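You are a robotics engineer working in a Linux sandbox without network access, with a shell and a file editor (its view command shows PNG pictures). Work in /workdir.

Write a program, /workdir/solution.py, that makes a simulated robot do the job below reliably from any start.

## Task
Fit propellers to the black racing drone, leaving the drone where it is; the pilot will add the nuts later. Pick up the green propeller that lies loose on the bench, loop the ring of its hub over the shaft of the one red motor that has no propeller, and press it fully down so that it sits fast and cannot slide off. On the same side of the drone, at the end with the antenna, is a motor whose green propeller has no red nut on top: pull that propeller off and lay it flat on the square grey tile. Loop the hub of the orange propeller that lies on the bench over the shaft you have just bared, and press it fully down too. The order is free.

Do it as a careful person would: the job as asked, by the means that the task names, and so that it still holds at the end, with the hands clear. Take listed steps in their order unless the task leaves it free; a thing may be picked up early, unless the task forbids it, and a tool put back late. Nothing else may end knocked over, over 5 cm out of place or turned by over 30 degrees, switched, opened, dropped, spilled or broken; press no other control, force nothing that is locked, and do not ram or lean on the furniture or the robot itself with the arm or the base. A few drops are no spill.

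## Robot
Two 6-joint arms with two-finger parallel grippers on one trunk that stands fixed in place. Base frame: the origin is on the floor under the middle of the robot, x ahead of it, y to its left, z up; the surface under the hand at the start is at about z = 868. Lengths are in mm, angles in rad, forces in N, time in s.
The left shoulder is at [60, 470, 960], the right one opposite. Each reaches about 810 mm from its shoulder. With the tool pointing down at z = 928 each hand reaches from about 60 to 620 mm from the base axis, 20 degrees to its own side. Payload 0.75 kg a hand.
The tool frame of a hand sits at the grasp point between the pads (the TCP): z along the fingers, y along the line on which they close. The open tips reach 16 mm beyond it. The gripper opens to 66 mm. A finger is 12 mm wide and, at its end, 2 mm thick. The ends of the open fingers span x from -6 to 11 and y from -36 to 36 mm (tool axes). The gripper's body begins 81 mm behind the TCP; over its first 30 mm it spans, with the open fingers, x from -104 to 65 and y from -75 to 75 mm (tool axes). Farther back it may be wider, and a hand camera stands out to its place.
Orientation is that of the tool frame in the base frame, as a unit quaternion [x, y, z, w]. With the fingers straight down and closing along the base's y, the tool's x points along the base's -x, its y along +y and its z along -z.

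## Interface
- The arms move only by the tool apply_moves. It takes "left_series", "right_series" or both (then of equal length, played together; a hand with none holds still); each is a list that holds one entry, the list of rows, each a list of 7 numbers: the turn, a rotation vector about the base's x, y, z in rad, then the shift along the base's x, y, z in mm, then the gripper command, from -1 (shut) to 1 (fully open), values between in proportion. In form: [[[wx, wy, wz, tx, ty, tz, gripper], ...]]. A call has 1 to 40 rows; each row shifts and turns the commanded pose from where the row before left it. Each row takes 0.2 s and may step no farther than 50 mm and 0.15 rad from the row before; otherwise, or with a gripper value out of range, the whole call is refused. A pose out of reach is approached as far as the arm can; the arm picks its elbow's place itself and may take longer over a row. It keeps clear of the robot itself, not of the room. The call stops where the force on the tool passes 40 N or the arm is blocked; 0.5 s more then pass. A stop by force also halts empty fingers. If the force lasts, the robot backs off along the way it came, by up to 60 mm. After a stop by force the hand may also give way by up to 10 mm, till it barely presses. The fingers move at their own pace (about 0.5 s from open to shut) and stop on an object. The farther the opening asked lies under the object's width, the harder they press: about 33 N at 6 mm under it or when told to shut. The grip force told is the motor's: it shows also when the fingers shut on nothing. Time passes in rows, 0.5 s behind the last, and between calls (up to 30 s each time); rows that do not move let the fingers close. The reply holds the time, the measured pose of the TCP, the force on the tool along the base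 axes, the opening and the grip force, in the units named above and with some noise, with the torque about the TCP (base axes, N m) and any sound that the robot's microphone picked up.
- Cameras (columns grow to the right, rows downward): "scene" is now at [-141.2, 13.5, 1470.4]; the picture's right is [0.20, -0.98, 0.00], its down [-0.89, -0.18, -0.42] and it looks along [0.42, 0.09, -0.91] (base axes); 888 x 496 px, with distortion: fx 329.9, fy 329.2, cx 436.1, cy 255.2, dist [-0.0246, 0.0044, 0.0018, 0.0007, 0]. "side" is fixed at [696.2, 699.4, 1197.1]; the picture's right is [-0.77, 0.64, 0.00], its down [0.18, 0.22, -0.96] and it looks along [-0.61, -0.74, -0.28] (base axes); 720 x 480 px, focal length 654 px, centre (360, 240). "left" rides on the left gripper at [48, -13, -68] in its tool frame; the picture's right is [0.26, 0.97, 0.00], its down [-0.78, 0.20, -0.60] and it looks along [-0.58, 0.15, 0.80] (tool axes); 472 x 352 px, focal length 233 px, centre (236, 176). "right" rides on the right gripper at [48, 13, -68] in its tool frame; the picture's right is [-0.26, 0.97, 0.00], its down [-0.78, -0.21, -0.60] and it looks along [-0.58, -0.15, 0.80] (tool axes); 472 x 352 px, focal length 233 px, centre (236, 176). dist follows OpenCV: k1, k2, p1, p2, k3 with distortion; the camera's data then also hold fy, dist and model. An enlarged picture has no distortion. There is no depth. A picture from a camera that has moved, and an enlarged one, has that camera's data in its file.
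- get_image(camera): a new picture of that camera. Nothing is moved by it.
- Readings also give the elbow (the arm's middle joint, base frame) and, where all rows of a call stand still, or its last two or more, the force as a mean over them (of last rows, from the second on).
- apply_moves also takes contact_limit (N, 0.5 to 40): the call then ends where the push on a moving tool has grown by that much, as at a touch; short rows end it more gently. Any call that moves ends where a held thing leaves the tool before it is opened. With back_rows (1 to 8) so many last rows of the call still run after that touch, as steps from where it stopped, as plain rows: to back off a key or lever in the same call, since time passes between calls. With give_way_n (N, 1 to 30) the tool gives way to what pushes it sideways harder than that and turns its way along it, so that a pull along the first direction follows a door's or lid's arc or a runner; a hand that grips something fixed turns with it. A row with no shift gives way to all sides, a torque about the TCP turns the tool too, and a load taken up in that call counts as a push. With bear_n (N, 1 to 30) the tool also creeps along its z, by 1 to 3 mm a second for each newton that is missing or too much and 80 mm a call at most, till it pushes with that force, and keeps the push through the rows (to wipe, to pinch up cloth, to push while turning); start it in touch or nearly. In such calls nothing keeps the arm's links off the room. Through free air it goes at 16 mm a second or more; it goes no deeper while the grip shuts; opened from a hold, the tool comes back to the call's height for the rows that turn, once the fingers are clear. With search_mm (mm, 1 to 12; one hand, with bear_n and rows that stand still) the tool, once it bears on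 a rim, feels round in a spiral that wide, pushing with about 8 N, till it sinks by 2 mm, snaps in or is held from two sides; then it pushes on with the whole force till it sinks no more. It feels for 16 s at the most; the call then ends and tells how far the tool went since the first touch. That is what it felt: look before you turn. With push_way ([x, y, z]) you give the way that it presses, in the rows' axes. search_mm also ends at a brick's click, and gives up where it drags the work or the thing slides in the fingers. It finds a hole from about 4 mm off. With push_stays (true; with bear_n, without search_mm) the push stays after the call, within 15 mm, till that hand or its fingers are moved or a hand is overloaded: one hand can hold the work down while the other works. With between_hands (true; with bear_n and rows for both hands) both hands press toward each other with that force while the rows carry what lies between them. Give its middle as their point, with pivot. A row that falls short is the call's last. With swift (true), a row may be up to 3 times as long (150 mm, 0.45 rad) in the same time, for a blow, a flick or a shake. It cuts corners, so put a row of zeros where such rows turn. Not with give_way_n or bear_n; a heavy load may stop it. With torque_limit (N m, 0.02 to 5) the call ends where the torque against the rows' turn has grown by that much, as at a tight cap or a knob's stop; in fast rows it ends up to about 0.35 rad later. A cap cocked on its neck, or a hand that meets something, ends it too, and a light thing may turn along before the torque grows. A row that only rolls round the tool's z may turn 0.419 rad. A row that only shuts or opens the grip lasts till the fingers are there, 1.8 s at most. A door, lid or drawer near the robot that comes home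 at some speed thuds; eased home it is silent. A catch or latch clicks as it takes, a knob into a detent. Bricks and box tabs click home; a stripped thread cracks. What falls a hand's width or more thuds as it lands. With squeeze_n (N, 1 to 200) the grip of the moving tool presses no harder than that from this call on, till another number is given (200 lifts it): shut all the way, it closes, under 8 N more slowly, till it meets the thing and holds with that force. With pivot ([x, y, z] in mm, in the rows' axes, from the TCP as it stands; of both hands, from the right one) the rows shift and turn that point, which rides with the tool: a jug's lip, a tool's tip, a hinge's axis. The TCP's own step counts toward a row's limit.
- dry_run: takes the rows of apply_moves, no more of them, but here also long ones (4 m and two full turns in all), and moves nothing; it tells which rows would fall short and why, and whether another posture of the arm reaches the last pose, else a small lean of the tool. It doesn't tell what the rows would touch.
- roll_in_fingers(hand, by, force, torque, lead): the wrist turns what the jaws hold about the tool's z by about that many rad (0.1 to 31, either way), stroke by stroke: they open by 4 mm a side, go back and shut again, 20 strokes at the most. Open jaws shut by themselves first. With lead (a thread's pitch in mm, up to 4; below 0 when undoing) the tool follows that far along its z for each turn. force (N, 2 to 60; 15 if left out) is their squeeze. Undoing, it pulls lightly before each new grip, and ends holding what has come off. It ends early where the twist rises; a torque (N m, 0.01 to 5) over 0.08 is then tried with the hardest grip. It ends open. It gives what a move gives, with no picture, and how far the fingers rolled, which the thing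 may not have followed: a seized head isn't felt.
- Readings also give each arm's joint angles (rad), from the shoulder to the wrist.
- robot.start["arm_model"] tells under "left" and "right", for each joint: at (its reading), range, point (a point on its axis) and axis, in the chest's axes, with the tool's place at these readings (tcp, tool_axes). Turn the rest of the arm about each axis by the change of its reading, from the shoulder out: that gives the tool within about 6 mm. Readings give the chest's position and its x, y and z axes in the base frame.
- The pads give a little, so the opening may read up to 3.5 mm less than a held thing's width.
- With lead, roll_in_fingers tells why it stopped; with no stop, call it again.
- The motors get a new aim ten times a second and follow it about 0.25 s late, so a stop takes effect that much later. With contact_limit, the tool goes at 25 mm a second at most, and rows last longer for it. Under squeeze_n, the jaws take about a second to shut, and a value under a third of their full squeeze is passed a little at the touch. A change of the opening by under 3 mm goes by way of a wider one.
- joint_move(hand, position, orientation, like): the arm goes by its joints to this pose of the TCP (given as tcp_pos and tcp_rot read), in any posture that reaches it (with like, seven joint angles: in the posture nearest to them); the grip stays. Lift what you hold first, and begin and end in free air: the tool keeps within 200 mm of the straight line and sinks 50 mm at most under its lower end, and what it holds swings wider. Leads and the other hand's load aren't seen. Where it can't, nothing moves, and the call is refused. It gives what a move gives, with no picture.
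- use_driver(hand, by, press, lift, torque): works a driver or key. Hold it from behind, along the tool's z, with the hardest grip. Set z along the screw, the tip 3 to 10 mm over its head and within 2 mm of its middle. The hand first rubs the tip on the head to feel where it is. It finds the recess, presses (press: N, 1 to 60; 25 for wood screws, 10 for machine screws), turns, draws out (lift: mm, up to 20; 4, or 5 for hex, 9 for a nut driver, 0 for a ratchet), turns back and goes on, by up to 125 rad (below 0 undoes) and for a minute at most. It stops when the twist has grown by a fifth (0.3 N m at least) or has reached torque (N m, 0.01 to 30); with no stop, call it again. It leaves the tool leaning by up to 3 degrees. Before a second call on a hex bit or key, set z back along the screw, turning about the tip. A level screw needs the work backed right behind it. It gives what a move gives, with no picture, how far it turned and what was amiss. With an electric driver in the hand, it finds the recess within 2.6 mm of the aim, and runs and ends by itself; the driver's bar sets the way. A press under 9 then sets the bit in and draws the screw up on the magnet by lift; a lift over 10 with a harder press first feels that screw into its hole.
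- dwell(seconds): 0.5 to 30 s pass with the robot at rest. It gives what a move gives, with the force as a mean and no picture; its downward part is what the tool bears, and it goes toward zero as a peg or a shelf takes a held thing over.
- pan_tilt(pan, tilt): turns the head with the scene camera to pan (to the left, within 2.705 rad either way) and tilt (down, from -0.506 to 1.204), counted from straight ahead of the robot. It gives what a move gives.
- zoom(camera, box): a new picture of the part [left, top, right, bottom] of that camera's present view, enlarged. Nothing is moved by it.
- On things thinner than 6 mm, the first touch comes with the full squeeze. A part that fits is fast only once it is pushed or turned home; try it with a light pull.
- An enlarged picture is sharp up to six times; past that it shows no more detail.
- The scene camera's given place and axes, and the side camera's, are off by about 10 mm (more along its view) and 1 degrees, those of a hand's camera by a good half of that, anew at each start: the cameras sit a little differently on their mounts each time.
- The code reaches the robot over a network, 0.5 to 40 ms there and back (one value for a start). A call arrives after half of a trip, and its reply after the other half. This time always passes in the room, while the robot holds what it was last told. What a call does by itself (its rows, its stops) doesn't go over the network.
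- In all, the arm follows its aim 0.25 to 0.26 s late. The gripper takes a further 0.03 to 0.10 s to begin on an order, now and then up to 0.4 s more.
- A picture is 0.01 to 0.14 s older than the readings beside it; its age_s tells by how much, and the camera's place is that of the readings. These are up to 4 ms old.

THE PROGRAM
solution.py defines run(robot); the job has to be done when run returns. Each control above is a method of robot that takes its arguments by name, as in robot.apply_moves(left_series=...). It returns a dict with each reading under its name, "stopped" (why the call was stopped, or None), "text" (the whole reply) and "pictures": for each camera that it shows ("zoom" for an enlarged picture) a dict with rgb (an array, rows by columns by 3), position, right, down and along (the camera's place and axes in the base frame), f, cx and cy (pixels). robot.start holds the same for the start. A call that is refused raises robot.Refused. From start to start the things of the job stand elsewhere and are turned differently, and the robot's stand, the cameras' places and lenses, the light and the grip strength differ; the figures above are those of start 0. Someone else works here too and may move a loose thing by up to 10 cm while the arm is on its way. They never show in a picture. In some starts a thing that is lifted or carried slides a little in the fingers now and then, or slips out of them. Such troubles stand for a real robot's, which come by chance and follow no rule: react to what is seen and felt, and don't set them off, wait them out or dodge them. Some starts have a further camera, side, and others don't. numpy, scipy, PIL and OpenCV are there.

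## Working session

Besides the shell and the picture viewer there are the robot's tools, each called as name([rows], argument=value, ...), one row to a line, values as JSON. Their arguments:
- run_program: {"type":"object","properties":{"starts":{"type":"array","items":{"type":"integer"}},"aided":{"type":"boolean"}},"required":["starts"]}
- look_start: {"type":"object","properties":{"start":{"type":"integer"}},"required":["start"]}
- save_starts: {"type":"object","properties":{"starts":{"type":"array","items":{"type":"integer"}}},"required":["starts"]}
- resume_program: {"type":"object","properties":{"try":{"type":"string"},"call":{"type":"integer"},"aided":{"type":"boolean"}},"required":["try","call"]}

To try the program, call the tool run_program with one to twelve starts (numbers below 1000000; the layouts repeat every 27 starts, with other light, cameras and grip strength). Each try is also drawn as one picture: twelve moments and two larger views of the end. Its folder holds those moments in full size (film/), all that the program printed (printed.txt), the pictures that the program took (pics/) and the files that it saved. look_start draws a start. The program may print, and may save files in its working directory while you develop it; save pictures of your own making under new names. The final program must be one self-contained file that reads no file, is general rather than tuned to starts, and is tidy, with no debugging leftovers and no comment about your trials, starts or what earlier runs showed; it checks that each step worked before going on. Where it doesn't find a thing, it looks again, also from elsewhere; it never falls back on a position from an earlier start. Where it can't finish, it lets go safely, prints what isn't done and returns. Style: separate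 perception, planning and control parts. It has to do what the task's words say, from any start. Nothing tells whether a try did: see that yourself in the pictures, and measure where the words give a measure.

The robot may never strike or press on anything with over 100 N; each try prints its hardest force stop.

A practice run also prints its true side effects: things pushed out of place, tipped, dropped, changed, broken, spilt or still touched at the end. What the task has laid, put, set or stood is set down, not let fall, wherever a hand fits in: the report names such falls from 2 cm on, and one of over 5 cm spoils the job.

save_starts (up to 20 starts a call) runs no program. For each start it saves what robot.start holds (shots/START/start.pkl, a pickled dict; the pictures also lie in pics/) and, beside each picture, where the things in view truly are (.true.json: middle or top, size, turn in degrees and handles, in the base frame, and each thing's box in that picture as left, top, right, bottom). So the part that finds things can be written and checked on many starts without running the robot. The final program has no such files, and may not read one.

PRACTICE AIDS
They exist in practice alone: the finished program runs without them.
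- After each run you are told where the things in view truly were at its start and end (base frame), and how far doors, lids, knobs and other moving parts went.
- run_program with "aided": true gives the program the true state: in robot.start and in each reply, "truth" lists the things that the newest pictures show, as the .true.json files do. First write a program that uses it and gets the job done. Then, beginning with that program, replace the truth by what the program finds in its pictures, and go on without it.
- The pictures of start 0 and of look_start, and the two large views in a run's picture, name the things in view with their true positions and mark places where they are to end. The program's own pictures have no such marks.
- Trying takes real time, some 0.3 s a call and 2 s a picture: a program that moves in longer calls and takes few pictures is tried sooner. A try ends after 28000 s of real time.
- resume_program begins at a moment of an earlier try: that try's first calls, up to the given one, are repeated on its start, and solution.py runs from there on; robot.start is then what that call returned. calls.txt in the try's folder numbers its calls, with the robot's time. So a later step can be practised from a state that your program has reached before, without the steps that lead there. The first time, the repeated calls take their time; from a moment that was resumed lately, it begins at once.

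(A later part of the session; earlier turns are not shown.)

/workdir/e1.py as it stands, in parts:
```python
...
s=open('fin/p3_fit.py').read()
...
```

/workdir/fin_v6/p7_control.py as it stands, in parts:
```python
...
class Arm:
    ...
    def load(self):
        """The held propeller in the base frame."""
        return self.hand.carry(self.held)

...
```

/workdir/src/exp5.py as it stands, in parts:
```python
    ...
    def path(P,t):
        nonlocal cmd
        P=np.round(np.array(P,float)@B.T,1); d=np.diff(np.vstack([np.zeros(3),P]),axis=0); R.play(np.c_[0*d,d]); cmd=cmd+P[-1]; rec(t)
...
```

run_program(starts=[40,41,42,43,44,45])

```text
start 40: the program ran to its end; ended at 539 s after 381 calls; force stops 0; side effects: none; picture: runs/043_start40/film.png
truly, at the start (base frame, mm): front left motor middle [233.0, 139.0, 889.0], turned to -0.0 degrees (shut 0.0, open 360.0); rear left propeller middle [360.0, 25.0, 901.0], turned -90.0 degrees; fireproof tile middle [349.0, 425.0, 871.0], turned -90.0 degrees; rear left motor middle [348.0, 20.0, 889.0], turned to -0.0 degrees (shut 0.0, open 360.0); front left propeller middle [355.0, -122.0, 873.0], turned -30.0 degrees; drone antenna middle [454.0, 90.0, 940.0], turned -135.0 degrees; racing drone middle [371.0, 149.0, 887.0], turned -135.0 degrees; front right propeller nut middle [407.0, 294.0, 905.0], turned -85.0 degrees; front right propeller middle [400.0, 305.0, 899.0], turned -85.0 degrees; anticlockwise spare propeller middle [389.0, -235.0, 873.0], turned -90.0 degrees; front right motor middle [395.0, 289.0, 890.0], turned to -0.0 degrees (shut 0.0, open 360.0); rear right propeller nut middle [498.0, 162.0, 908.0], turned -90.0 degrees; rear right propeller middle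 [497.0, 147.0, 901.0], turned -90.0 degrees; drone battery socket middle [446.0, 61.0, 889.0], turned to -0.0 degrees (shut 0.0, open 25.0); plywood strip middle [502.0, -84.0, 877.0], turned -117.0 degrees; rear right motor middle [498.0, 162.0, 889.0], turned to -0.0 degrees (shut 0.0, open 360.0)
truly, at the end (base frame, mm): front left motor middle [235.0, 139.0, 889.0], turned to -5.7 degrees (shut 0.0, open 360.0); rear left propeller middle [353.0, 433.0, 879.0], turned -38.0 degrees; fireproof tile middle [349.0, 425.0, 871.0], turned -90.0 degrees; rear left motor middle [350.0, 20.0, 889.0], turned to 23.3 degrees (shut 0.0, open 360.0); front right propeller nut middle [408.0, 294.0, 905.0], turned -85.0 degrees; front right propeller middle [401.0, 305.0, 899.0], turned -85.0 degrees; front right motor middle [397.0, 290.0, 890.0], turned to -0.0 degrees (shut 0.0, open 360.0); front left propeller middle [234.0, 151.0, 901.0], turned 30.0 degrees; racing drone middle [373.0, 149.0, 887.0], turned -135.0 degrees; drone antenna middle [456.0, 91.0, 940.0], turned -135.0 degrees; rear right propeller nut middle [500.0, 163.0, 908.0], turned -90.0 degrees; rear right propeller middle [498.0, 148.0, 901.0], turned -90.0 degrees; rear right motor middle [500.0, 163.0, 889.0], turned to -0.0 degrees (shut 0.0, open 360.0); tape wad middle [535.0, 201.0, 871.0], turned -90.0 degrees; anticlockwise spare propeller middle [344.0, 10.0, 901.0], turned -60.0 degrees; drone battery socket middle [448.0, 61.0, 889.0], turned to -0.2 degrees (shut 0.0, open 25.0)
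truly, parts that move: front left motor turns from 0 (shut) to 360 (open) degrees: -0 at the start, -5.7 to 0.1 on the way, -5.7 at the end; rear left motor turns from 0 (shut) to 360 (open) degrees: -0 at the start, -4.3 to 25.7 on the way, 23.3 at the end; front right motor turns from 0 (shut) to 360 (open) degrees: -0 at the start, -0 to -0 on the way, -0 at the end; drone battery socket turns from 0 (shut) to 25 (open) degrees: -0 at the start, -0.2 to -0 on the way, -0.2 at the end; rear right motor turns from 0 (shut) to 360 (open) degrees: -0 at the start, -0 to -0 on the way, -0 at the end; kitchen scale tare button slides from 0 (shut) to 2 (open) mm: -0 at the start, -0 to -0 on the way, -0 at the end; tape measure hook slides from 0 (shut) to 50 (open) mm: -0 at the start, -0 to -0 on the way, -0 at the end
The propeller of the rear motor is laid on the tile.
The green propeller is fitted.
The orange propeller is fitted.

start 41: the program ran to its end; ended at 570 s after 386 calls; force stops 0; side effects: none; picture: runs/043_start41/film.png
truly, at the start (base frame, mm): front left motor middle [283.0, 89.0, 889.0], turned to -0.0 degrees (shut 0.0, open 360.0); rear left propeller middle [410.0, -25.0, 901.0], turned -90.0 degrees; fireproof tile middle [399.0, 375.0, 871.0], turned -90.0 degrees; rear left motor middle [398.0, -30.0, 889.0], turned to -0.0 degrees (shut 0.0, open 360.0); front right propeller nut middle [457.0, 244.0, 905.0], turned -85.0 degrees; front right propeller middle [450.0, 255.0, 899.0], turned -85.0 degrees; racing drone middle [421.0, 99.0, 887.0], turned -135.0 degrees; front right motor middle [445.0, 239.0, 890.0], turned to -0.0 degrees (shut 0.0, open 360.0); front left propeller middle [405.0, -172.0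, 873.0], turned -30.0 degrees; drone antenna middle [504.0, 40.0, 940.0], turned -135.0 degrees; rear right propeller nut middle [548.0, 112.0, 908.0], turned -90.0 degrees; rear right propeller middle [547.0, 97.0, 901.0], turned -90.0 degrees; drone battery socket middle [496.0, 11.0, 889.0], turned to -0.0 degrees (shut 0.0, open 25.0); rear right motor middle [548.0, 112.0, 889.0], turned to -0.0 degrees (shut 0.0, open 360.0); anticlockwise spare propeller middle [439.0, -285.0, 873.0], turned -90.0 degrees; plywood strip middle [552.0, -134.0, 877.0], turned -117.0 degrees
truly, at the end (base frame, mm): front left motor middle [286.0, 90.0, 889.0], turned to -0.8 degrees (shut 0.0, open 360.0); rear left propeller middle [409.0, 382.0, 879.0], turned -43.0 degrees; fireproof tile middle [399.0, 375.0, 871.0], turned -90.0 degrees; rear left motor middle [402.0, -28.0, 889.0], turned to -1.4 degrees (shut 0.0, open 360.0); front right propeller nut middle [459.0, 246.0, 905.0], turned -85.0 degrees; front right propeller middle [451.0, 258.0, 899.0], turned -85.0 degrees; front right motor middle [447.0, 242.0, 890.0], turned to -0.0 degrees (shut 0.0, open 360.0); front left propeller middle [286.0, 102.0, 901.0], turned 24.0 degrees; racing drone middle [424.0, 101.0, 887.0], turned -134.0 degrees; pencil middle [520.0, 460.0, 872.0], turned -30.0 degrees; anticlockwise spare propeller middle [394.0, -37.0, 901.0], turned -65.0 degrees; drone antenna middle [507.0, 44.0, 940.0], turned -134.0 degrees; rear right propeller nut middle [551.0, 116.0, 908.0], turned -90.0 degrees; rear right propeller middle [549.0, 101.0, 901.0], turned -90.0 degrees; rear right motor middle [551.0, 116.0, 889.0], turned to 0.0 degrees (shut 0.0, open 360.0); plywood strip middle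 [552.0, -134.0, 877.0], turned -117.0 degrees
truly, parts that move: front left motor turns from 0 (shut) to 360 (open) degrees: -0 at the start, -0.8 to 0.3 on the way, -0.8 at the end; rear left motor turns from 0 (shut) to 360 (open) degrees: -0 at the start, -8.8 to 5 on the way, -1.4 at the end; front right motor turns from 0 (shut) to 360 (open) degrees: -0 at the start, -0 to -0 on the way, -0 at the end; drone battery socket turns from 0 (shut) to 25 (open) degrees: -0 at the start, -0.3 to -0 on the way, -0.3 at the end; rear right motor turns from 0 (shut) to 360 (open) degrees: -0 at the start, -0 to -0 on the way, 0 at the end; tape measure hook slides from 0 (shut) to 50 (open) mm: -0 at the start, -0 to -0 on the way, -0 at the end
The propeller of the rear motor is laid on the tile.
The green propeller is fitted.
The orange propeller is fitted.

start 42: the program ran to its end; ended at 582 s after 394 calls; force stops 0; side effects: none; picture: runs/043_start42/film.png
truly, at the start (base frame, mm): front left motor middle [233.0, 89.0, 889.0], turned to -0.0 degrees (shut 0.0, open 360.0); rear left propeller middle [360.0, -25.0, 901.0], turned -90.0 degrees; fireproof tile middle [349.0, 375.0, 871.0], turned -90.0 degrees; rear left motor middle [348.0, -30.0, 889.0], turned to -0.0 degrees (shut 0.0, open 360.0); front left propeller middle [355.0, -172.0, 873.0], turned -30.0 degrees; racing drone middle [371.0, 99.0, 887.0], turned -135.0 degrees; drone antenna middle [454.0, 41.0, 940.0], turned -135.0 degrees; anticlockwise spare propeller middle [389.0, -285.0, 873.0], turned -90.0 degrees; front right propeller middle [400.0, 255.0, 899.0], turned -85.0 degrees; front right motor middle [395.0, 239.0, 890.0], turned to -0.0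 degrees (shut 0.0, open 360.0); drone battery socket middle [446.0, 11.0, 889.0], turned to -0.0 degrees (shut 0.0, open 25.0); plywood strip middle [502.0, -133.0, 877.0], turned -117.0 degrees; rear right propeller nut middle [498.0, 112.0, 908.0], turned -90.0 degrees; rear right propeller middle [497.0, 98.0, 901.0], turned -90.0 degrees; rear right motor middle [498.0, 112.0, 889.0], turned to -0.0 degrees (shut 0.0, open 360.0); tape measure middle [554.0, -196.0, 881.0], turned -114.0 degrees
truly, at the end (base frame, mm): front left motor middle [233.0, 90.0, 889.0], turned to -0.3 degrees (shut 0.0, open 360.0); rear left propeller middle [355.0, 384.0, 879.0], turned -42.0 degrees; fireproof tile middle [349.0, 375.0, 871.0], turned -90.0 degrees; rear left motor middle [348.0, -29.0, 889.0], turned to -1.4 degrees (shut 0.0, open 360.0); front right propeller middle [400.0, 256.0, 899.0], turned -86.0 degrees; front right motor middle [396.0, 240.0, 890.0], turned to -0.0 degrees (shut 0.0, open 360.0); racing drone middle [371.0, 100.0, 887.0], turned -135.0 degrees; front left propeller middle [232.0, 103.0, 901.0], turned 29.0 degrees; pencil middle [470.0, 460.0, 872.0], turned -30.0 degrees; rear right propeller nut middle [498.0, 113.0, 908.0], turned -90.0 degrees; rear right propeller middle [497.0, 98.0, 901.0], turned -90.0 degrees; drone antenna middle [454.0, 41.0, 940.0], turned -135.0 degrees; rear right motor middle [498.0, 113.0, 889.0], turned to 0.1 degrees (shut 0.0, open 360.0); tape wad middle [535.0, 152.0, 871.0], turned -90.0 degrees; sanding sponge middle [578.0, 216.0, 881.0]; anticlockwise spare propeller middle [340.0, -38.0, 901.0], turned -65.0 degrees
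truly, parts that move: front left motor turns from 0 (shut) to 360 (open) degrees: -0 at the start, -0.6 to 0.5 on the way, -0.3 at the end; rear left motor turns from 0 (shut) to 360 (open) degrees: -0 at the start, -4.4 to 2.3 on the way, -1.4 at the end; front right motor turns from 0 (shut) to 360 (open) degrees: -0 at the start, -0 to -0 on the way, -0 at the end; drone battery socket turns from 0 (shut) to 25 (open) degrees: -0 at the start, -0.2 to -0 on the way, -0.2 at the end; rear right motor turns from 0 (shut) to 360 (open) degrees: -0 at the start, -0 to 0.1 on the way, 0.1 at the end; tape measure hook slides from 0 (shut) to 50 (open) mm: -0 at the start, -0 to -0 on the way, -0 at the end; kitchen scale tare button slides from 0 (shut) to 2 (open) mm: -0 at the start, -0 to -0 on the way, -0 at the end
The propeller of the rear motor is laid on the tile.
The green propeller is fitted.
The orange propeller is fitted.

start 43: the program ran to its end; ended at 1010 s after 647 calls; force stops 0; side effects: none; picture: runs/043_start43/film.png
truly, at the start (base frame, mm): front left motor middle [183.0, 89.0, 889.0], turned to -0.0 degrees (shut 0.0, open 360.0); rear left propeller middle [310.0, -25.0, 901.0], turned -90.0 degrees; fireproof tile middle [299.0, 375.0, 871.0], turned -90.0 degrees; rear left motor middle [298.0, -30.0, 889.0], turned to -0.0 degrees (shut 0.0, open 360.0); drone antenna middle [404.0, 40.0, 940.0], turned -135.0 degrees; racing drone middle [321.0, 99.0, 887.0], turned -135.0 degrees; front left propeller middle [305.0, -172.0, 873.0], turned -30.0 degrees; front right propeller nut middle [357.0, 244.0, 905.0], turned -85.0 degrees; front right propeller middle [350.0, 255.0, 899.0], turned -85.0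 degrees; front right motor middle [345.0, 239.0, 890.0], turned to -0.0 degrees (shut 0.0, open 360.0); rear right propeller nut middle [448.0, 112.0, 908.0], turned -90.0 degrees; drone battery socket middle [396.0, 11.0, 889.0], turned to -0.0 degrees (shut 0.0, open 25.0); rear right propeller middle [447.0, 97.0, 901.0], turned -90.0 degrees; rear right motor middle [448.0, 112.0, 889.0], turned to -0.0 degrees (shut 0.0, open 360.0); plywood strip middle [452.0, -134.0, 877.0], turned -117.0 degrees; anticlockwise spare propeller middle [339.0, -285.0, 873.0], turned -90.0 degrees
truly, at the end (base frame, mm): front left motor middle [183.0, 93.0, 889.0], turned to -13.6 degrees (shut 0.0, open 360.0); rear left propeller middle [307.0, 378.0, 879.0], turned -58.0 degrees; fireproof tile middle [299.0, 374.0, 871.0], turned -90.0 degrees; rear left motor middle [297.0, -27.0, 889.0], turned to 0.8 degrees (shut 0.0, open 360.0); front right propeller nut middle [357.0, 247.0, 905.0], turned -86.0 degrees; front right propeller middle [350.0, 258.0, 899.0], turned -86.0 degrees; front right motor middle [345.0, 242.0, 890.0], turned to -0.0 degrees (shut 0.0, open 360.0); rear right propeller nut middle [447.0, 115.0, 908.0], turned -90.0 degrees; rear right propeller middle [446.0, 100.0, 901.0], turned -90.0 degrees; racing drone middle [320.0, 102.0, 887.0], turned -135.0 degrees; pencil middle [420.0, 460.0, 872.0], turned -30.0 degrees; drone antenna middle [403.0, 43.0, 940.0], turned -135.0 degrees; rear right motor middle [447.0, 115.0, 889.0], turned to -0.0 degrees (shut 0.0, open 360.0); sanding sponge middle [529.0, 215.0, 881.0]; tape measure middle [504.0, -196.0, 881.0], turned -114.0 degrees; tape measure hook middle [517.0, -216.0, 881.0], slid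 to -0.0 (shut 0.0, open 50.0)
truly, parts that move: front left motor turns from 0 (shut) to 360 (open) degrees: -0 at the start, -13.6 to -0 on the way, -13.6 at the end; rear left motor turns from 0 (shut) to 360 (open) degrees: -0 at the start, -6.7 to 0.8 on the way, 0.8 at the end; front right motor turns from 0 (shut) to 360 (open) degrees: -0 at the start, -0 to -0 on the way, -0 at the end; drone battery socket turns from 0 (shut) to 25 (open) degrees: -0 at the start, -0.2 to -0 on the way, -0.2 at the end; rear right motor turns from 0 (shut) to 360 (open) degrees: -0 at the start, -0 to -0 on the way, -0 at the end; tape measure hook slides from 0 (shut) to 50 (open) mm: -0 at the start, -0 to -0 on the way, -0 at the end; kitchen scale tare button slides from 0 (shut) to 2 (open) mm: -0 at the start, -0 to -0 on the way, -0 at the end
The propeller of the rear motor is laid on the tile.
The green propeller is fitted.
The orange propeller is fitted.

start 44: the program ran to its end; ended at 701 s after 474 calls; force stops 0; side effects: none; picture: runs/043_start44/film.png
truly, at the start (base frame, mm): front left motor middle [233.0, 139.0, 889.0], turned to -0.0 degrees (shut 0.0, open 360.0); rear left propeller middle [360.0, 25.0, 901.0], turned -90.0 degrees; fireproof tile middle [349.0, 425.0, 871.0], turned -90.0 degrees; rear left motor middle [348.0, 20.0, 889.0], turned to -0.0 degrees (shut 0.0, open 360.0); front right propeller nut middle [407.0, 294.0, 905.0], turned -85.0 degrees; front right propeller middle [400.0, 305.0, 899.0], turned -85.0 degrees; front right motor middle [395.0, 289.0, 890.0], turned to -0.0 degrees (shut 0.0, open 360.0); racing drone middle [371.0, 149.0, 887.0], turned -135.0 degrees; drone antenna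 middle [454.0, 90.0, 940.0], turned -135.0 degrees; front left propeller middle [355.0, -122.0, 873.0], turned -30.0 degrees; rear right propeller nut middle [498.0, 162.0, 908.0], turned -90.0 degrees; rear right propeller middle [497.0, 147.0, 901.0], turned -90.0 degrees; rear right motor middle [498.0, 162.0, 889.0], turned to -0.0 degrees (shut 0.0, open 360.0); drone battery socket middle [446.0, 61.0, 889.0], turned to -0.0 degrees (shut 0.0, open 25.0); tape wad middle [535.0, 201.0, 871.0], turned -90.0 degrees; anticlockwise spare propeller middle [389.0, -235.0, 873.0], turned -90.0 degrees
truly, at the end (base frame, mm): front left motor middle [233.0, 132.0, 889.0], turned to -26.0 degrees (shut 0.0, open 360.0); rear left propeller middle [357.0, 440.0, 879.0], turned -37.0 degrees; fireproof tile middle [349.0, 425.0, 871.0], turned -90.0 degrees; rear left motor middle [350.0, 15.0, 889.0], turned to -1.1 degrees (shut 0.0, open 360.0); front right propeller nut middle [404.0, 290.0, 905.0], turned -85.0 degrees; front right propeller middle [397.0, 301.0, 899.0], turned -85.0 degrees; front right motor middle [393.0, 285.0, 890.0], turned to -0.0 degrees (shut 0.0, open 360.0); front left propeller middle [234.0, 144.0, 901.0], turned 22.0 degrees; racing drone middle [371.0, 144.0, 887.0], turned -134.0 degrees; drone antenna middle [455.0, 87.0, 940.0], turned -134.0 degrees; rear right propeller nut middle [497.0, 160.0, 908.0], turned -89.0 degrees; rear right propeller middle [496.0, 145.0, 901.0], turned -89.0 degrees; rear right motor middle [497.0, 160.0, 889.0], turned to 0.2 degrees (shut 0.0, open 360.0); tape wad middle [535.0, 201.0, 871.0], turned -90.0 degrees; sanding sponge middle [579.0, 265.0, 881.0]; drone battery socket middle [447.0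, 58.0, 889.0], turned to -0.3 degrees (shut 0.0, open 25.0)
truly, parts that move: front left motor turns from 0 (shut) to 360 (open) degrees: -0 at the start, -26.1 to 0.6 on the way, -26 at the end; rear left motor turns from 0 (shut) to 360 (open) degrees: -0 at the start, -2.8 to 3.1 on the way, -1.1 at the end; front right motor turns from 0 (shut) to 360 (open) degrees: -0 at the start, -0 to -0 on the way, -0 at the end; rear right motor turns from 0 (shut) to 360 (open) degrees: -0 at the start, -0 to 0.2 on the way, 0.2 at the end; drone battery socket turns from 0 (shut) to 25 (open) degrees: -0 at the start, -0.3 to -0 on the way, -0.3 at the end; kitchen scale tare button slides from 0 (shut) to 2 (open) mm: -0 at the start, -0 to -0 on the way, -0 at the end; tape measure hook slides from 0 (shut) to 50 (open) mm: -0 at the start, -0 to -0 on the way, -0 at the end
The propeller of the rear motor is laid on the tile.
The green propeller is fitted.
The orange propeller is fitted.

start 45: the program ran to its end; ended at 861 s after 563 calls; force stops 0; side effects: none; picture: runs/043_start45/film.png
truly, at the start (base frame, mm): front left motor middle [283.0, 89.0, 889.0], turned to -0.0 degrees (shut 0.0, open 360.0); rear left propeller middle [410.0, -25.0, 901.0], turned -90.0 degrees; fireproof tile middle [399.0, 375.0, 871.0], turned -90.0 degrees; rear left motor middle [398.0, -30.0, 889.0], turned to -0.0 degrees (shut 0.0, open 360.0); front left propeller middle [405.0, -172.0, 873.0], turned -30.0 degrees; racing drone middle [421.0, 99.0, 887.0], turned -135.0 degrees; front right propeller nut middle [457.0, 244.0, 905.0], turned -85.0 degrees; front right propeller middle [450.0, 255.0, 899.0], turned -85.0 degrees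; front right motor middle [445.0, 239.0, 890.0], turned to -0.0 degrees (shut 0.0, open 360.0); drone antenna middle [504.0, 41.0, 940.0], turned -135.0 degrees; anticlockwise spare propeller middle [439.0, -285.0, 873.0], turned -90.0 degrees; drone battery socket middle [496.0, 11.0, 889.0], turned to -0.0 degrees (shut 0.0, open 25.0); rear right propeller nut middle [548.0, 112.0, 908.0], turned -90.0 degrees; rear right propeller middle [547.0, 98.0, 901.0], turned -90.0 degrees; plywood strip middle [552.0, -133.0, 877.0], turned -117.0 degrees; rear right motor middle [548.0, 112.0, 889.0], turned to -0.0 degrees (shut 0.0, open 360.0)
truly, at the end (base frame, mm): front left motor middle [288.0, 81.0, 889.0], turned to -31.3 degrees (shut 0.0, open 360.0); rear left propeller middle [455.0, 380.0, 879.0], turned -41.0 degrees; fireproof tile middle [450.0, 374.0, 871.0], turned -90.0 degrees; rear left motor middle [407.0, -33.0, 889.0], turned to -1.1 degrees (shut 0.0, open 360.0); front right propeller nut middle [455.0, 242.0, 905.0], turned -83.0 degrees; front right propeller middle [448.0, 254.0, 899.0], turned -83.0 degrees; front right motor middle [444.0, 237.0, 890.0], turned to 0.0 degrees (shut 0.0, open 360.0); front left propeller middle [288.0, 93.0, 901.0], turned 23.0 degrees; racing drone middle [425.0, 96.0, 887.0], turned -133.0 degrees; pencil middle [520.0, 460.0, 872.0], turned -30.0 degrees; anticlockwise spare propeller middle [398.0, -40.0, 901.0], turned -79.0 degrees; drone antenna middle [510.0, 41.0, 940.0], turned -133.0 degrees; rear right propeller nut middle [551.0, 115.0, 908.0], turned -88.0 degrees; rear right propeller middle [551.0, 100.0, 901.0], turned -88.0 degrees; plywood strip middle [552.0, -133.0, 877.0], turned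 -117.0 degrees; rear right motor middle [551.0, 115.0, 889.0], turned to -0.1 degrees (shut 0.0, open 360.0)
truly, parts that move: front left motor turns from 0 (shut) to 360 (open) degrees: -0 at the start, -31.3 to 0.1 on the way, -31.3 at the end; rear left motor turns from 0 (shut) to 360 (open) degrees: -0 at the start, -1.1 to 0.8 on the way, -1.1 at the end; front right motor turns from 0 (shut) to 360 (open) degrees: -0 at the start, -0 to -0 on the way, 0 at the end; drone battery socket turns from 0 (shut) to 25 (open) degrees: -0 at the start, -0.2 to -0 on the way, -0.2 at the end; rear right motor turns from 0 (shut) to 360 (open) degrees: -0 at the start, -0.1 to -0 on the way, -0.1 at the end; tape measure hook slides from 0 (shut) to 50 (open) mm: -0 at the start, -0 to -0 on the way, -0 at the end
The propeller of the rear motor is laid on the tile.
The green propeller is fitted.
The orange propeller is fitted.
```

```bash
cd /workdir && cmp solution.py sol_v6.py && ls runs/043_start43 runs/043_start43/film && ls runs/043_start43/pics | tail -4 && cat runs/043_start43/printed.txt | cut -c1-200
```

```text
runs/043_start43:
calls.txt
film
film.png
pics
printed.txt
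solution.py

runs/043_start43/film:
00_0s.png
01_34s.png
02_74s.png
03_126s.png
04_178s.png
05_249s.png
06_346s.png
07_480s.png
08_624s.png
09_769s.png
10_901s.png
11_1010s.png
703_zoom.json
703_zoom.png
704_zoom.json
704_zoom.png
The propeller of the rear motor is laid on the tile.
The green propeller is fitted.
The orange propeller is fitted.
```

View /workdir/runs/043_start43/film.png

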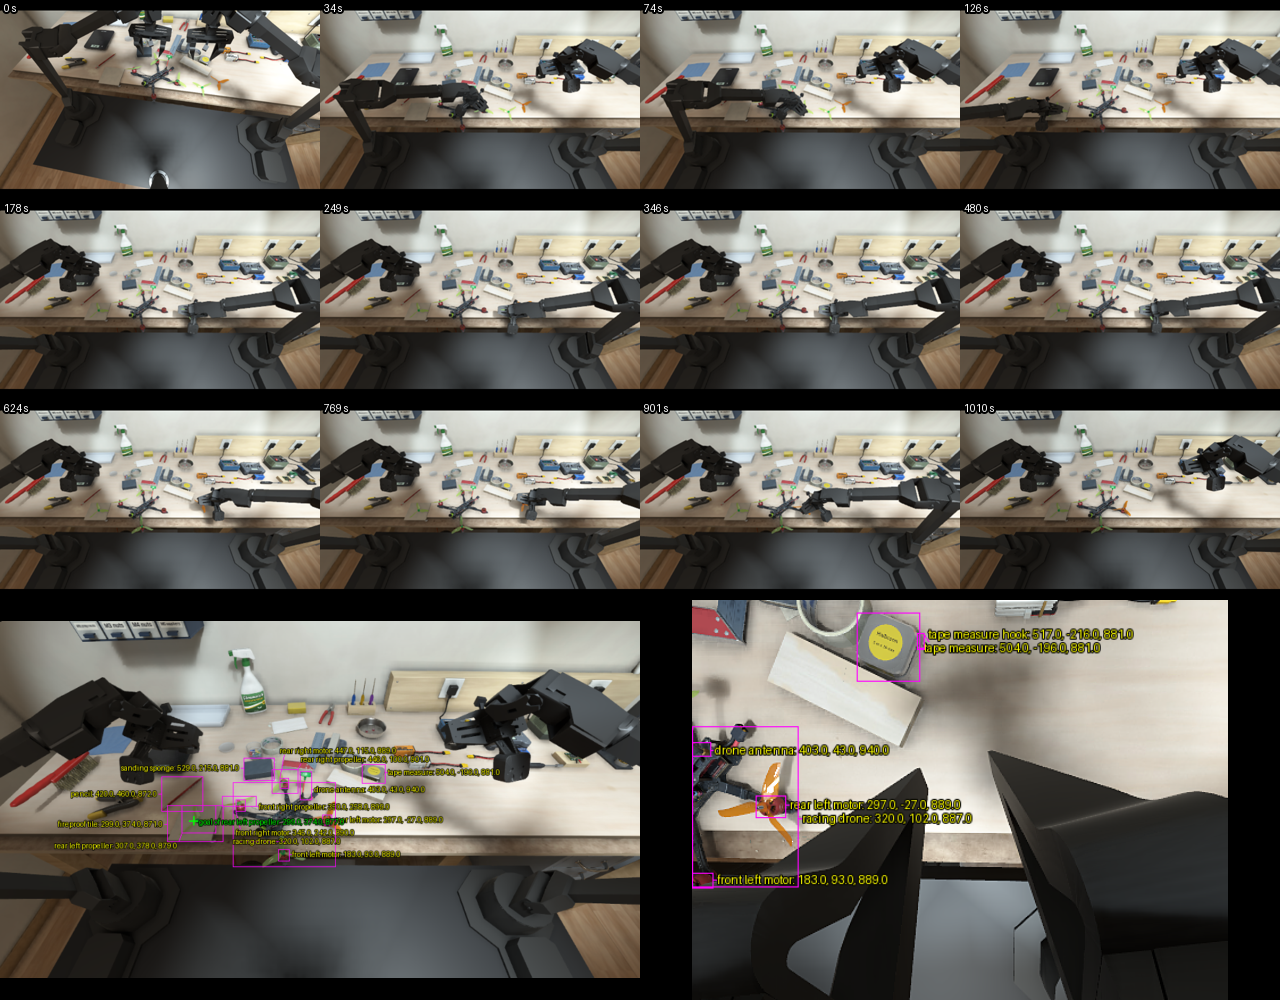

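run_program(starts=[46,47,48,49])

```text
start 46: the program ran to its end; ended at 998 s after 647 calls; force stops 0; side effects: none; picture: runs/044_start46/film.png
truly, at the start (base frame, mm): front left motor middle [233.0, 89.0, 889.0], turned to -0.0 degrees (shut 0.0, open 360.0); rear left propeller middle [360.0, -25.0, 901.0], turned -90.0 degrees; fireproof tile middle [349.0, 375.0, 871.0], turned -90.0 degrees; rear left motor middle [348.0, -30.0, 889.0], turned to -0.0 degrees (shut 0.0, open 360.0); racing drone middle [371.0, 99.0, 887.0], turned -135.0 degrees; drone antenna middle [454.0, 40.0, 940.0], turned -135.0 degrees; front left propeller middle [355.0, -172.0, 873.0], turned -30.0 degrees; front right propeller nut middle [407.0, 244.0, 905.0], turned -85.0 degrees; front right propeller middle [400.0, 255.0, 899.0], turned -85.0 degrees; front right motor middle [395.0, 239.0, 890.0], turned to -0.0 degrees (shut 0.0, open 360.0); drone battery socket middle [446.0, 11.0, 889.0], turned to -0.0 degrees (shut 0.0, open 25.0); rear right propeller nut middle [498.0, 112.0, 908.0], turned -90.0 degrees; rear right propeller middle [497.0, 97.0, 901.0], turned -90.0 degrees; rear right motor middle [498.0, 112.0, 889.0], turned to -0.0 degrees (shut 0.0, open 360.0); anticlockwise spare propeller middle [389.0, -285.0, 873.0], turned -90.0 degrees; plywood strip middle [502.0, -134.0, 877.0], turned -117.0 degrees
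truly, at the end (base frame, mm): front left motor middle [229.0, 94.0, 889.0], turned to 4.7 degrees (shut 0.0, open 360.0); rear left propeller middle [357.0, 377.0, 879.0], turned -48.0 degrees; fireproof tile middle [349.0, 375.0, 871.0], turned -90.0 degrees; rear left motor middle [341.0, -27.0, 889.0], turned to 13.6 degrees (shut 0.0, open 360.0); front right propeller nut middle [407.0, 245.0, 905.0], turned -87.0 degrees; front right propeller middle [400.0, 256.0, 899.0], turned -87.0 degrees; front right motor middle [395.0, 241.0, 890.0], turned to 0.0 degrees (shut 0.0, open 360.0); racing drone middle [367.0, 101.0, 887.0], turned -136.0 degrees; front left propeller middle [219.0, 101.0, 901.0], turned 81.0 degrees; rear right propeller nut middle [494.0, 111.0, 908.0], turned -91.0 degrees; pencil middle [470.0, 460.0, 872.0], turned -30.0 degrees; rear right propeller middle [493.0, 96.0, 901.0], turned -91.0 degrees; drone antenna middle [449.0, 41.0, 940.0], turned -136.0 degrees; rear right motor middle [494.0, 111.0, 889.0], turned to 0.1 degrees (shut 0.0, open 360.0); tape wad middle [535.0, 151.0, 871.0], turned -90.0 degrees; sanding sponge middle [579.0, 215.0, 881.0]
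truly, parts that move: front left motor turns from 0 (shut) to 360 (open) degrees: -0 at the start, -0.1 to 4.7 on the way, 4.7 at the end; rear left motor turns from 0 (shut) to 360 (open) degrees: -0 at the start, -0 to 13.6 on the way, 13.6 at the end; front right motor turns from 0 (shut) to 360 (open) degrees: -0 at the start, -0 to -0 on the way, 0 at the end; drone battery socket turns from 0 (shut) to 25 (open) degrees: -0 at the start, -0.2 to -0 on the way, -0.2 at the end; rear right motor turns from 0 (shut) to 360 (open) degrees: -0 at the start, -0 to 0.1 on the way, 0.1 at the end; kitchen scale tare button slides from 0 (shut) to 2 (open) mm: -0 at the start, -0 to -0 on the way, -0 at the end; tape measure hook slides from 0 (shut) to 50 (open) mm: -0 at the start, -0 to -0 on the way, -0 at the end
The propeller of the rear motor is laid on the tile.
The green propeller is fitted.
The orange propeller is fitted.

start 47: the program ran to its end; ended at 754 s after 499 calls; force stops 0; side effects: none; picture: runs/044_start47/film.png
truly, at the start (base frame, mm): front left motor middle [183.0, 89.0, 889.0], turned to -0.0 degrees (shut 0.0, open 360.0); rear left propeller middle [310.0, -25.0, 901.0], turned -90.0 degrees; fireproof tile middle [299.0, 375.0, 871.0], turned -90.0 degrees; rear left motor middle [298.0, -30.0, 889.0], turned to -0.0 degrees (shut 0.0, open 360.0); drone antenna middle [404.0, 41.0, 940.0], turned -135.0 degrees; front right propeller nut middle [357.0, 244.0, 905.0], turned -85.0 degrees; front right propeller middle [350.0, 255.0, 899.0], turned -85.0 degrees; racing drone middle [321.0, 99.0, 887.0], turned -135.0 degrees; front right motor middle [345.0, 239.0, 890.0], turned to -0.0 degrees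 (shut 0.0, open 360.0); front left propeller middle [305.0, -172.0, 873.0], turned -30.0 degrees; rear right propeller nut middle [448.0, 112.0, 908.0], turned -90.0 degrees; rear right propeller middle [447.0, 98.0, 901.0], turned -90.0 degrees; rear right motor middle [448.0, 112.0, 889.0], turned to -0.0 degrees (shut 0.0, open 360.0); plywood strip middle [452.0, -133.0, 877.0], turned -117.0 degrees; drone battery socket middle [396.0, 11.0, 889.0], turned to -0.0 degrees (shut 0.0, open 25.0); anticlockwise spare propeller middle [339.0, -285.0, 873.0], turned -90.0 degrees
truly, at the end (base frame, mm): front left motor middle [185.0, 90.0, 889.0], turned to -8.4 degrees (shut 0.0, open 360.0); rear left propeller middle [302.0, 372.0, 879.0], turned -53.0 degrees; fireproof tile middle [299.0, 375.0, 871.0], turned -90.0 degrees; rear left motor middle [300.0, -29.0, 889.0], turned to -3.7 degrees (shut 0.0, open 360.0); front right propeller nut middle [359.0, 245.0, 905.0], turned -85.0 degrees; front right propeller middle [351.0, 256.0, 899.0], turned -85.0 degrees; front right motor middle [347.0, 240.0, 890.0], turned to -0.0 degrees (shut 0.0, open 360.0); rear right propeller nut middle [450.0, 113.0, 908.0], turned -90.0 degrees; rear right propeller middle [448.0, 99.0, 901.0], turned -90.0 degrees; pencil middle [420.0, 460.0, 872.0], turned -30.0 degrees; racing drone middle [323.0, 100.0, 887.0], turned -135.0 degrees; drone antenna middle [406.0, 42.0, 940.0], turned -135.0 degrees; rear right motor middle [450.0, 113.0, 889.0], turned to -0.2 degrees (shut 0.0, open 360.0); sanding sponge middle [528.0, 216.0, 881.0]; tape wad middle [485.0, 152.0, 871.0], turned -90.0 degrees; tape measure middle [504.0, -196.0, 881.0], turned -114.0 degrees
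truly, parts that move: front left motor turns from 0 (shut) to 360 (open) degrees: -0 at the start, -10.1 to -0 on the way, -8.4 at the end; rear left motor turns from 0 (shut) to 360 (open) degrees: -0 at the start, -7 to -0 on the way, -3.7 at the end; front right motor turns from 0 (shut) to 360 (open) degrees: -0 at the start, -0 to -0 on the way, -0 at the end; rear right motor turns from 0 (shut) to 360 (open) degrees: -0 at the start, -0.2 to -0 on the way, -0.2 at the end; drone battery socket turns from 0 (shut) to 25 (open) degrees: -0 at the start, -0.2 to -0 on the way, -0.2 at the end; tape measure hook slides from 0 (shut) to 50 (open) mm: -0 at the start, -0 to -0 on the way, -0 at the end; kitchen scale tare button slides from 0 (shut) to 2 (open) mm: -0 at the start, -0 to -0 on the way, -0 at the end
The propeller of the rear motor is laid on the tile.
The green propeller is fitted.
The orange propeller is fitted.

start 48: the program ran to its end; ended at 579 s after 393 calls; force stops 0; side effects: none; picture: runs/044_start48/film.png
truly, at the start (base frame, mm): front left motor middle [233.0, 139.0, 889.0], turned to -0.0 degrees (shut 0.0, open 360.0); rear left propeller middle [360.0, 25.0, 901.0], turned -90.0 degrees; fireproof tile middle [349.0, 425.0, 871.0], turned -90.0 degrees; rear left motor middle [348.0, 20.0, 889.0], turned to -0.0 degrees (shut 0.0, open 360.0); racing drone middle [371.0, 149.0, 887.0], turned -135.0 degrees; drone antenna middle [454.0, 90.0, 940.0], turned -135.0 degrees; front right propeller nut middle [407.0, 294.0, 905.0], turned -85.0 degrees; front right propeller middle [400.0, 305.0, 899.0], turned -85.0 degrees; front right motor middle [395.0, 289.0, 890.0], turned to -0.0 degrees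 (shut 0.0, open 360.0); front left propeller middle [355.0, -122.0, 873.0], turned -30.0 degrees; rear right propeller nut middle [498.0, 162.0, 908.0], turned -90.0 degrees; drone battery socket middle [446.0, 61.0, 889.0], turned to -0.0 degrees (shut 0.0, open 25.0); rear right propeller middle [497.0, 147.0, 901.0], turned -90.0 degrees; rear right motor middle [498.0, 162.0, 889.0], turned to -0.0 degrees (shut 0.0, open 360.0); anticlockwise spare propeller middle [389.0, -235.0, 873.0], turned -90.0 degrees; tape wad middle [535.0, 201.0, 871.0], turned -90.0 degrees
truly, at the end (base frame, mm): front left motor middle [231.0, 142.0, 889.0], turned to 7.9 degrees (shut 0.0, open 360.0); rear left propeller middle [351.0, 441.0, 879.0], turned -27.0 degrees; fireproof tile middle [349.0, 424.0, 871.0], turned -90.0 degrees; rear left motor middle [343.0, 21.0, 889.0], turned to 0.3 degrees (shut 0.0, open 360.0); front right propeller nut middle [409.0, 292.0, 905.0], turned -87.0 degrees; front right propeller middle [402.0, 304.0, 899.0], turned -87.0 degrees; front right motor middle [397.0, 288.0, 890.0], turned to 0.0 degrees (shut 0.0, open 360.0); front left propeller middle [228.0, 154.0, 901.0], turned 38.0 degrees; racing drone middle [369.0, 149.0, 887.0], turned -136.0 degrees; drone antenna middle [450.0, 88.0, 940.0], turned -136.0 degrees; rear right propeller nut middle [496.0, 158.0, 908.0], turned -92.0 degrees; rear right propeller middle [495.0, 144.0, 901.0], turned -92.0 degrees; rear right motor middle [496.0, 158.0, 889.0], turned to 0.1 degrees (shut 0.0, open 360.0); tape wad middle [535.0, 201.0, 871.0], turned -90.0 degrees; anticlockwise spare propeller middle [336.0, 10.0, 901.0], turned -58.0 degrees; drone battery socket middle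 [441.0, 59.0, 889.0], turned to -0.2 degrees (shut 0.0, open 25.0)
truly, parts that move: front left motor turns from 0 (shut) to 360 (open) degrees: -0 at the start, -0.3 to 9.3 on the way, 7.9 at the end; rear left motor turns from 0 (shut) to 360 (open) degrees: -0 at the start, -4.1 to 5.1 on the way, 0.3 at the end; front right motor turns from 0 (shut) to 360 (open) degrees: -0 at the start, -0 to -0 on the way, 0 at the end; drone battery socket turns from 0 (shut) to 25 (open) degrees: -0 at the start, -0.2 to -0 on the way, -0.2 at the end; rear right motor turns from 0 (shut) to 360 (open) degrees: -0 at the start, -0 to 0.1 on the way, 0.1 at the end; kitchen scale tare button slides from 0 (shut) to 2 (open) mm: -0 at the start, -0 to -0 on the way, -0 at the end; tape measure hook slides from 0 (shut) to 50 (open) mm: -0 at the start, -0 to -0 on the way, -0 at the end
The propeller of the rear motor is laid on the tile.
The green propeller is fitted.
The orange propeller is fitted.

start 49: the program ran to its end; ended at 564 s after 392 calls; force stops 0; side effects: none; picture: runs/044_start49/film.png
truly, at the start (base frame, mm): front left motor middle [283.0, 89.0, 889.0], turned to -0.0 degrees (shut 0.0, open 360.0); rear left propeller middle [410.0, -25.0, 901.0], turned -90.0 degrees; fireproof tile middle [399.0, 375.0, 871.0], turned -90.0 degrees; rear left motor middle [398.0, -30.0, 889.0], turned to -0.0 degrees (shut 0.0, open 360.0); racing drone middle [421.0, 99.0, 887.0], turned -135.0 degrees; front left propeller middle [405.0, -172.0, 873.0], turned -30.0 degrees; drone antenna middle [504.0, 40.0, 940.0], turned -135.0 degrees; front right motor middle [445.0, 239.0, 890.0], turned to -0.0 degrees (shut 0.0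, open 360.0); front right propeller middle [450.0, 255.0, 899.0], turned -85.0 degrees; front right propeller nut middle [457.0, 244.0, 905.0], turned -85.0 degrees; drone battery socket middle [496.0, 11.0, 889.0], turned to -0.0 degrees (shut 0.0, open 25.0); rear right propeller nut middle [548.0, 112.0, 908.0], turned -90.0 degrees; rear right propeller middle [547.0, 97.0, 901.0], turned -90.0 degrees; anticlockwise spare propeller middle [439.0, -285.0, 873.0], turned -90.0 degrees; rear right motor middle [548.0, 112.0, 889.0], turned to -0.0 degrees (shut 0.0, open 360.0); plywood strip middle [552.0, -134.0, 877.0], turned -117.0 degrees
truly, at the end (base frame, mm): front left motor middle [287.0, 87.0, 889.0], turned to -25.7 degrees (shut 0.0, open 360.0); rear left propeller middle [412.0, 384.0, 879.0], turned -47.0 degrees; fireproof tile middle [399.0, 375.0, 871.0], turned -90.0 degrees; rear left motor middle [404.0, -30.0, 889.0], turned to -0.3 degrees (shut 0.0, open 360.0); front right propeller nut middle [458.0, 244.0, 905.0], turned -85.0 degrees; front right propeller middle [451.0, 255.0, 899.0], turned -85.0 degrees; front right motor middle [447.0, 239.0, 890.0], turned to -0.0 degrees (shut 0.0, open 360.0); front left propeller middle [287.0, 99.0, 901.0], turned 23.0 degrees; racing drone middle [425.0, 99.0, 887.0], turned -134.0 degrees; pencil middle [520.0, 460.0, 872.0], turned -30.0 degrees; anticlockwise spare propeller middle [395.0, -39.0, 901.0], turned -68.0 degrees; drone antenna middle [508.0, 42.0, 940.0], turned -134.0 degrees; rear right propeller nut middle [551.0, 114.0, 908.0], turned -89.0 degrees; rear right propeller middle [550.0, 99.0, 901.0], turned -89.0 degrees; rear right motor middle [551.0, 114.0, 889.0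], turned to 0.0 degrees (shut 0.0, open 360.0); plywood strip middle [552.0, -134.0, 877.0], turned -117.0 degrees
truly, parts that move: front left motor turns from 0 (shut) to 360 (open) degrees: -0 at the start, -25.7 to -0 on the way, -25.7 at the end; rear left motor turns from 0 (shut) to 360 (open) degrees: -0 at the start, -7.1 to 0.5 on the way, -0.3 at the end; front right motor turns from 0 (shut) to 360 (open) degrees: -0 at the start, -0 to -0 on the way, -0 at the end; drone battery socket turns from 0 (shut) to 25 (open) degrees: -0 at the start, -0.2 to -0 on the way, -0.2 at the end; rear right motor turns from 0 (shut) to 360 (open) degrees: -0 at the start, -0 to 0.1 on the way, 0 at the end; kitchen scale tare button slides from 0 (shut) to 2 (open) mm: -0 at the start, -0 to -0 on the way, -0 at the end; tape measure hook slides from 0 (shut) to 50 (open) mm: -0 at the start, -0 to -0 on the way, -0 at the end
The propeller of the rear motor is laid on the tile.
The green propeller is fitted.
The orange propeller is fitted.
```

```bash
cd /workdir && cat runs/043_start43/pics/703_zoom.json | cut -c1-600; echo; cat > tl.py <<'E'
import sys, json, glob, os, numpy as np
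for r in sys.argv[1:]:
    calls=[l.split() for l in open(f'runs/{r}/calls.txt') if l[0].isdigit()]
    fs=sorted(glob.glob(f'runs/{r}/pics/*_zoom.json'), key=lambda f:int(os.path.basename(f).split('_')[0]))
    zc=[c for c in calls if c[3]=='zoom']
    out=[]; last=None
    for f,c in zip(fs,zc):
        j=json.load(open(f)); p=np.array(j['position'])
        k='HEAD' if p[2]>1400 else '(%d,%d)'%(round(p[0]/40)*40,round(p[1]/40)*40)
        if last and last[0]==k: last[3]+=1
        else: last=[k,os.path.basename(f).split('_')[0],c[1],1]; out.append(last)
    print(r,len(fs),len(zc),' '.join('%s#%s@%.0fx%d'%(k,n,float(t),m) for k,n,t,m in out if k=='HEAD' or m>4)); print()
E
python tl.py 043_start4{0,1,2,3,4,5} 044_start4{6,7,8,9}
```

```text
{"position": [-122.1, 0.0, 1488.3], "right": [0.0006, -1.0, 0.0], "down": [-0.7831, -0.0004, -0.6219], "along": [0.6219, 0.0004, -0.7831], "f": 789.1, "cx": 699.9, "cy": 250.3, "age_s": 0.04}

043_start40 135 135 HEAD#006@8x14 (360,40)#047@38x12 HEAD#133@148x8 (320,-120)#157@166x12 (240,120)#213@240x13 HEAD#280@344x6 (400,-240)#296@353x13 (360,0)#356@435x11 HEAD#416@535x10

043_start41 134 134 HEAD#006@8x14 (400,-40)#041@34x14 HEAD#141@170x8 (400,-200)#165@190x13 (280,80)#234@288x13 HEAD#304@403x6 (440,-280)#320@413x11 (400,-40)#370@479x9 HEAD#422@566x10

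043_start42 136 136 HEAD#006@8x14 (360,-40)#041@35x12 HEAD#128@149x8 (360,-200)#152@168x12 (240,80)#212@246x11 HEAD#274@346x6 (400,-280)#293@357x12 (360,-40)#364@464x13 HEAD#431@577x10

043_start43 194 194 HEAD#006@8x14 (320,0)#041@34x12 HEAD#126@143x8 (280,-200)#150@162x45 (200,80)#381@517x11 HEAD#439@614x6 (360,-280)#455@624x12 (360,-280)#500@688x9 (360,-320)#547@768x13 (320,-40)#612@863x17 HEAD#695@1004x10

043_start44 158 158 HEAD#006@8x14 (360,40)#047@36x24 (360,40)#170@201x9 HEAD#248@318x8 (360,-160)#271@337x11 (240,120)#323@406x8 HEAD#370@485x6 (400,-240)#385@495x12 (360,0)#439@569x15 HEAD#515@697x10

043_start45 178 178 HEAD#006@8x14 (400,0)#053@45x12 HEAD#144@168x8 (400,-200)#168@186x50 (280,80)#404@546x9 HEAD#457@633x6 (440,-280)#472@642x13 (400,-40)#534@733x14 HEAD#607@856x10

044_start46 198 198 HEAD#006@8x14 (360,-40)#071@68x7 HEAD#145@169x8 (320,-200)#163@186x17 (240,80)#235@280x11 HEAD#292@365x2 (360,-200)#304@372x7 (360,-160)#341@435x6 (360,-160)#394@525x14 (240,80)#476@666x17 HEAD#555@790x6 (400,-280)#574@808x12 (360,-40)#629@885x13 HEAD#694@993x10

044_start47 164 164 HEAD#006@8x12 (320,0)#045@38x12 HEAD#128@145x8 (280,-200)#152@163x14 (200,80)#226@266x15 HEAD#305@393x6 (360,-320)#320@403x14 (320,-40)#396@515x17 HEAD#480@656x2 (320,-40)#488@662x12 HEAD#541@749x10

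044_start48 137 137 HEAD#006@8x14 (360,40)#041@33x14 HEAD#140@166x8 (320,-160)#164@184x13 (240,120)#229@274x13 HEAD#300@391x6 (400,-240)#315@401x12 (360,0)#370@476x11 HEAD#430@576x10

044_start49 136 136 HEAD#006@8x12 (400,-40)#044@38x10 HEAD#119@131x8 (400,-200)#143@150x12 (280,80)#205@232x13 HEAD#276@344x6 (440,-280)#287@350x17 (400,-40)#355@441x14 HEAD#429@561x10
```

```bash
cd /workdir && cat > mg.py <<'E'
import sys, glob, os, cv2, numpy as np
rows=[]
for spec in sys.argv[1:]:
    r,a,b=spec.split(':'); fs=[f for f in sorted(glob.glob(f'runs/{r}/pics/*_zoom.png')) if int(a)<=int(os.path.basename(f).split('_')[0])<=int(b)]
    pick=[fs[i] for i in np.unique(np.linspace(0,len(fs)-1,min(len(fs),7)).round().astype(int))]
    row=np.zeros((170,7*228,3),np.uint8)
    for k,f in enumerate(pick):
        im=cv2.resize(cv2.imread(f),(226,168),interpolation=cv2.INTER_AREA); t=r[-2:]+' #'+os.path.basename(f)[:3]
        cv2.putText(im,t,(3,14),0,.5,(0,0,0),3); cv2.putText(im,t,(3,14),0,.5,(0,255,255)); row[:168,k*228:k*228+226]=im
    rows.append(row)
cv2.imwrite('v/a.jpg',np.vstack(rows),[1,85])
E
python mg.py 044_start46:215:250 044_start46:251:303 044_start46:304:400 043_start44:70:175 043_start44:176:250 043_start43:150:380 043_start45:168:400
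```

```text
(no output)
```

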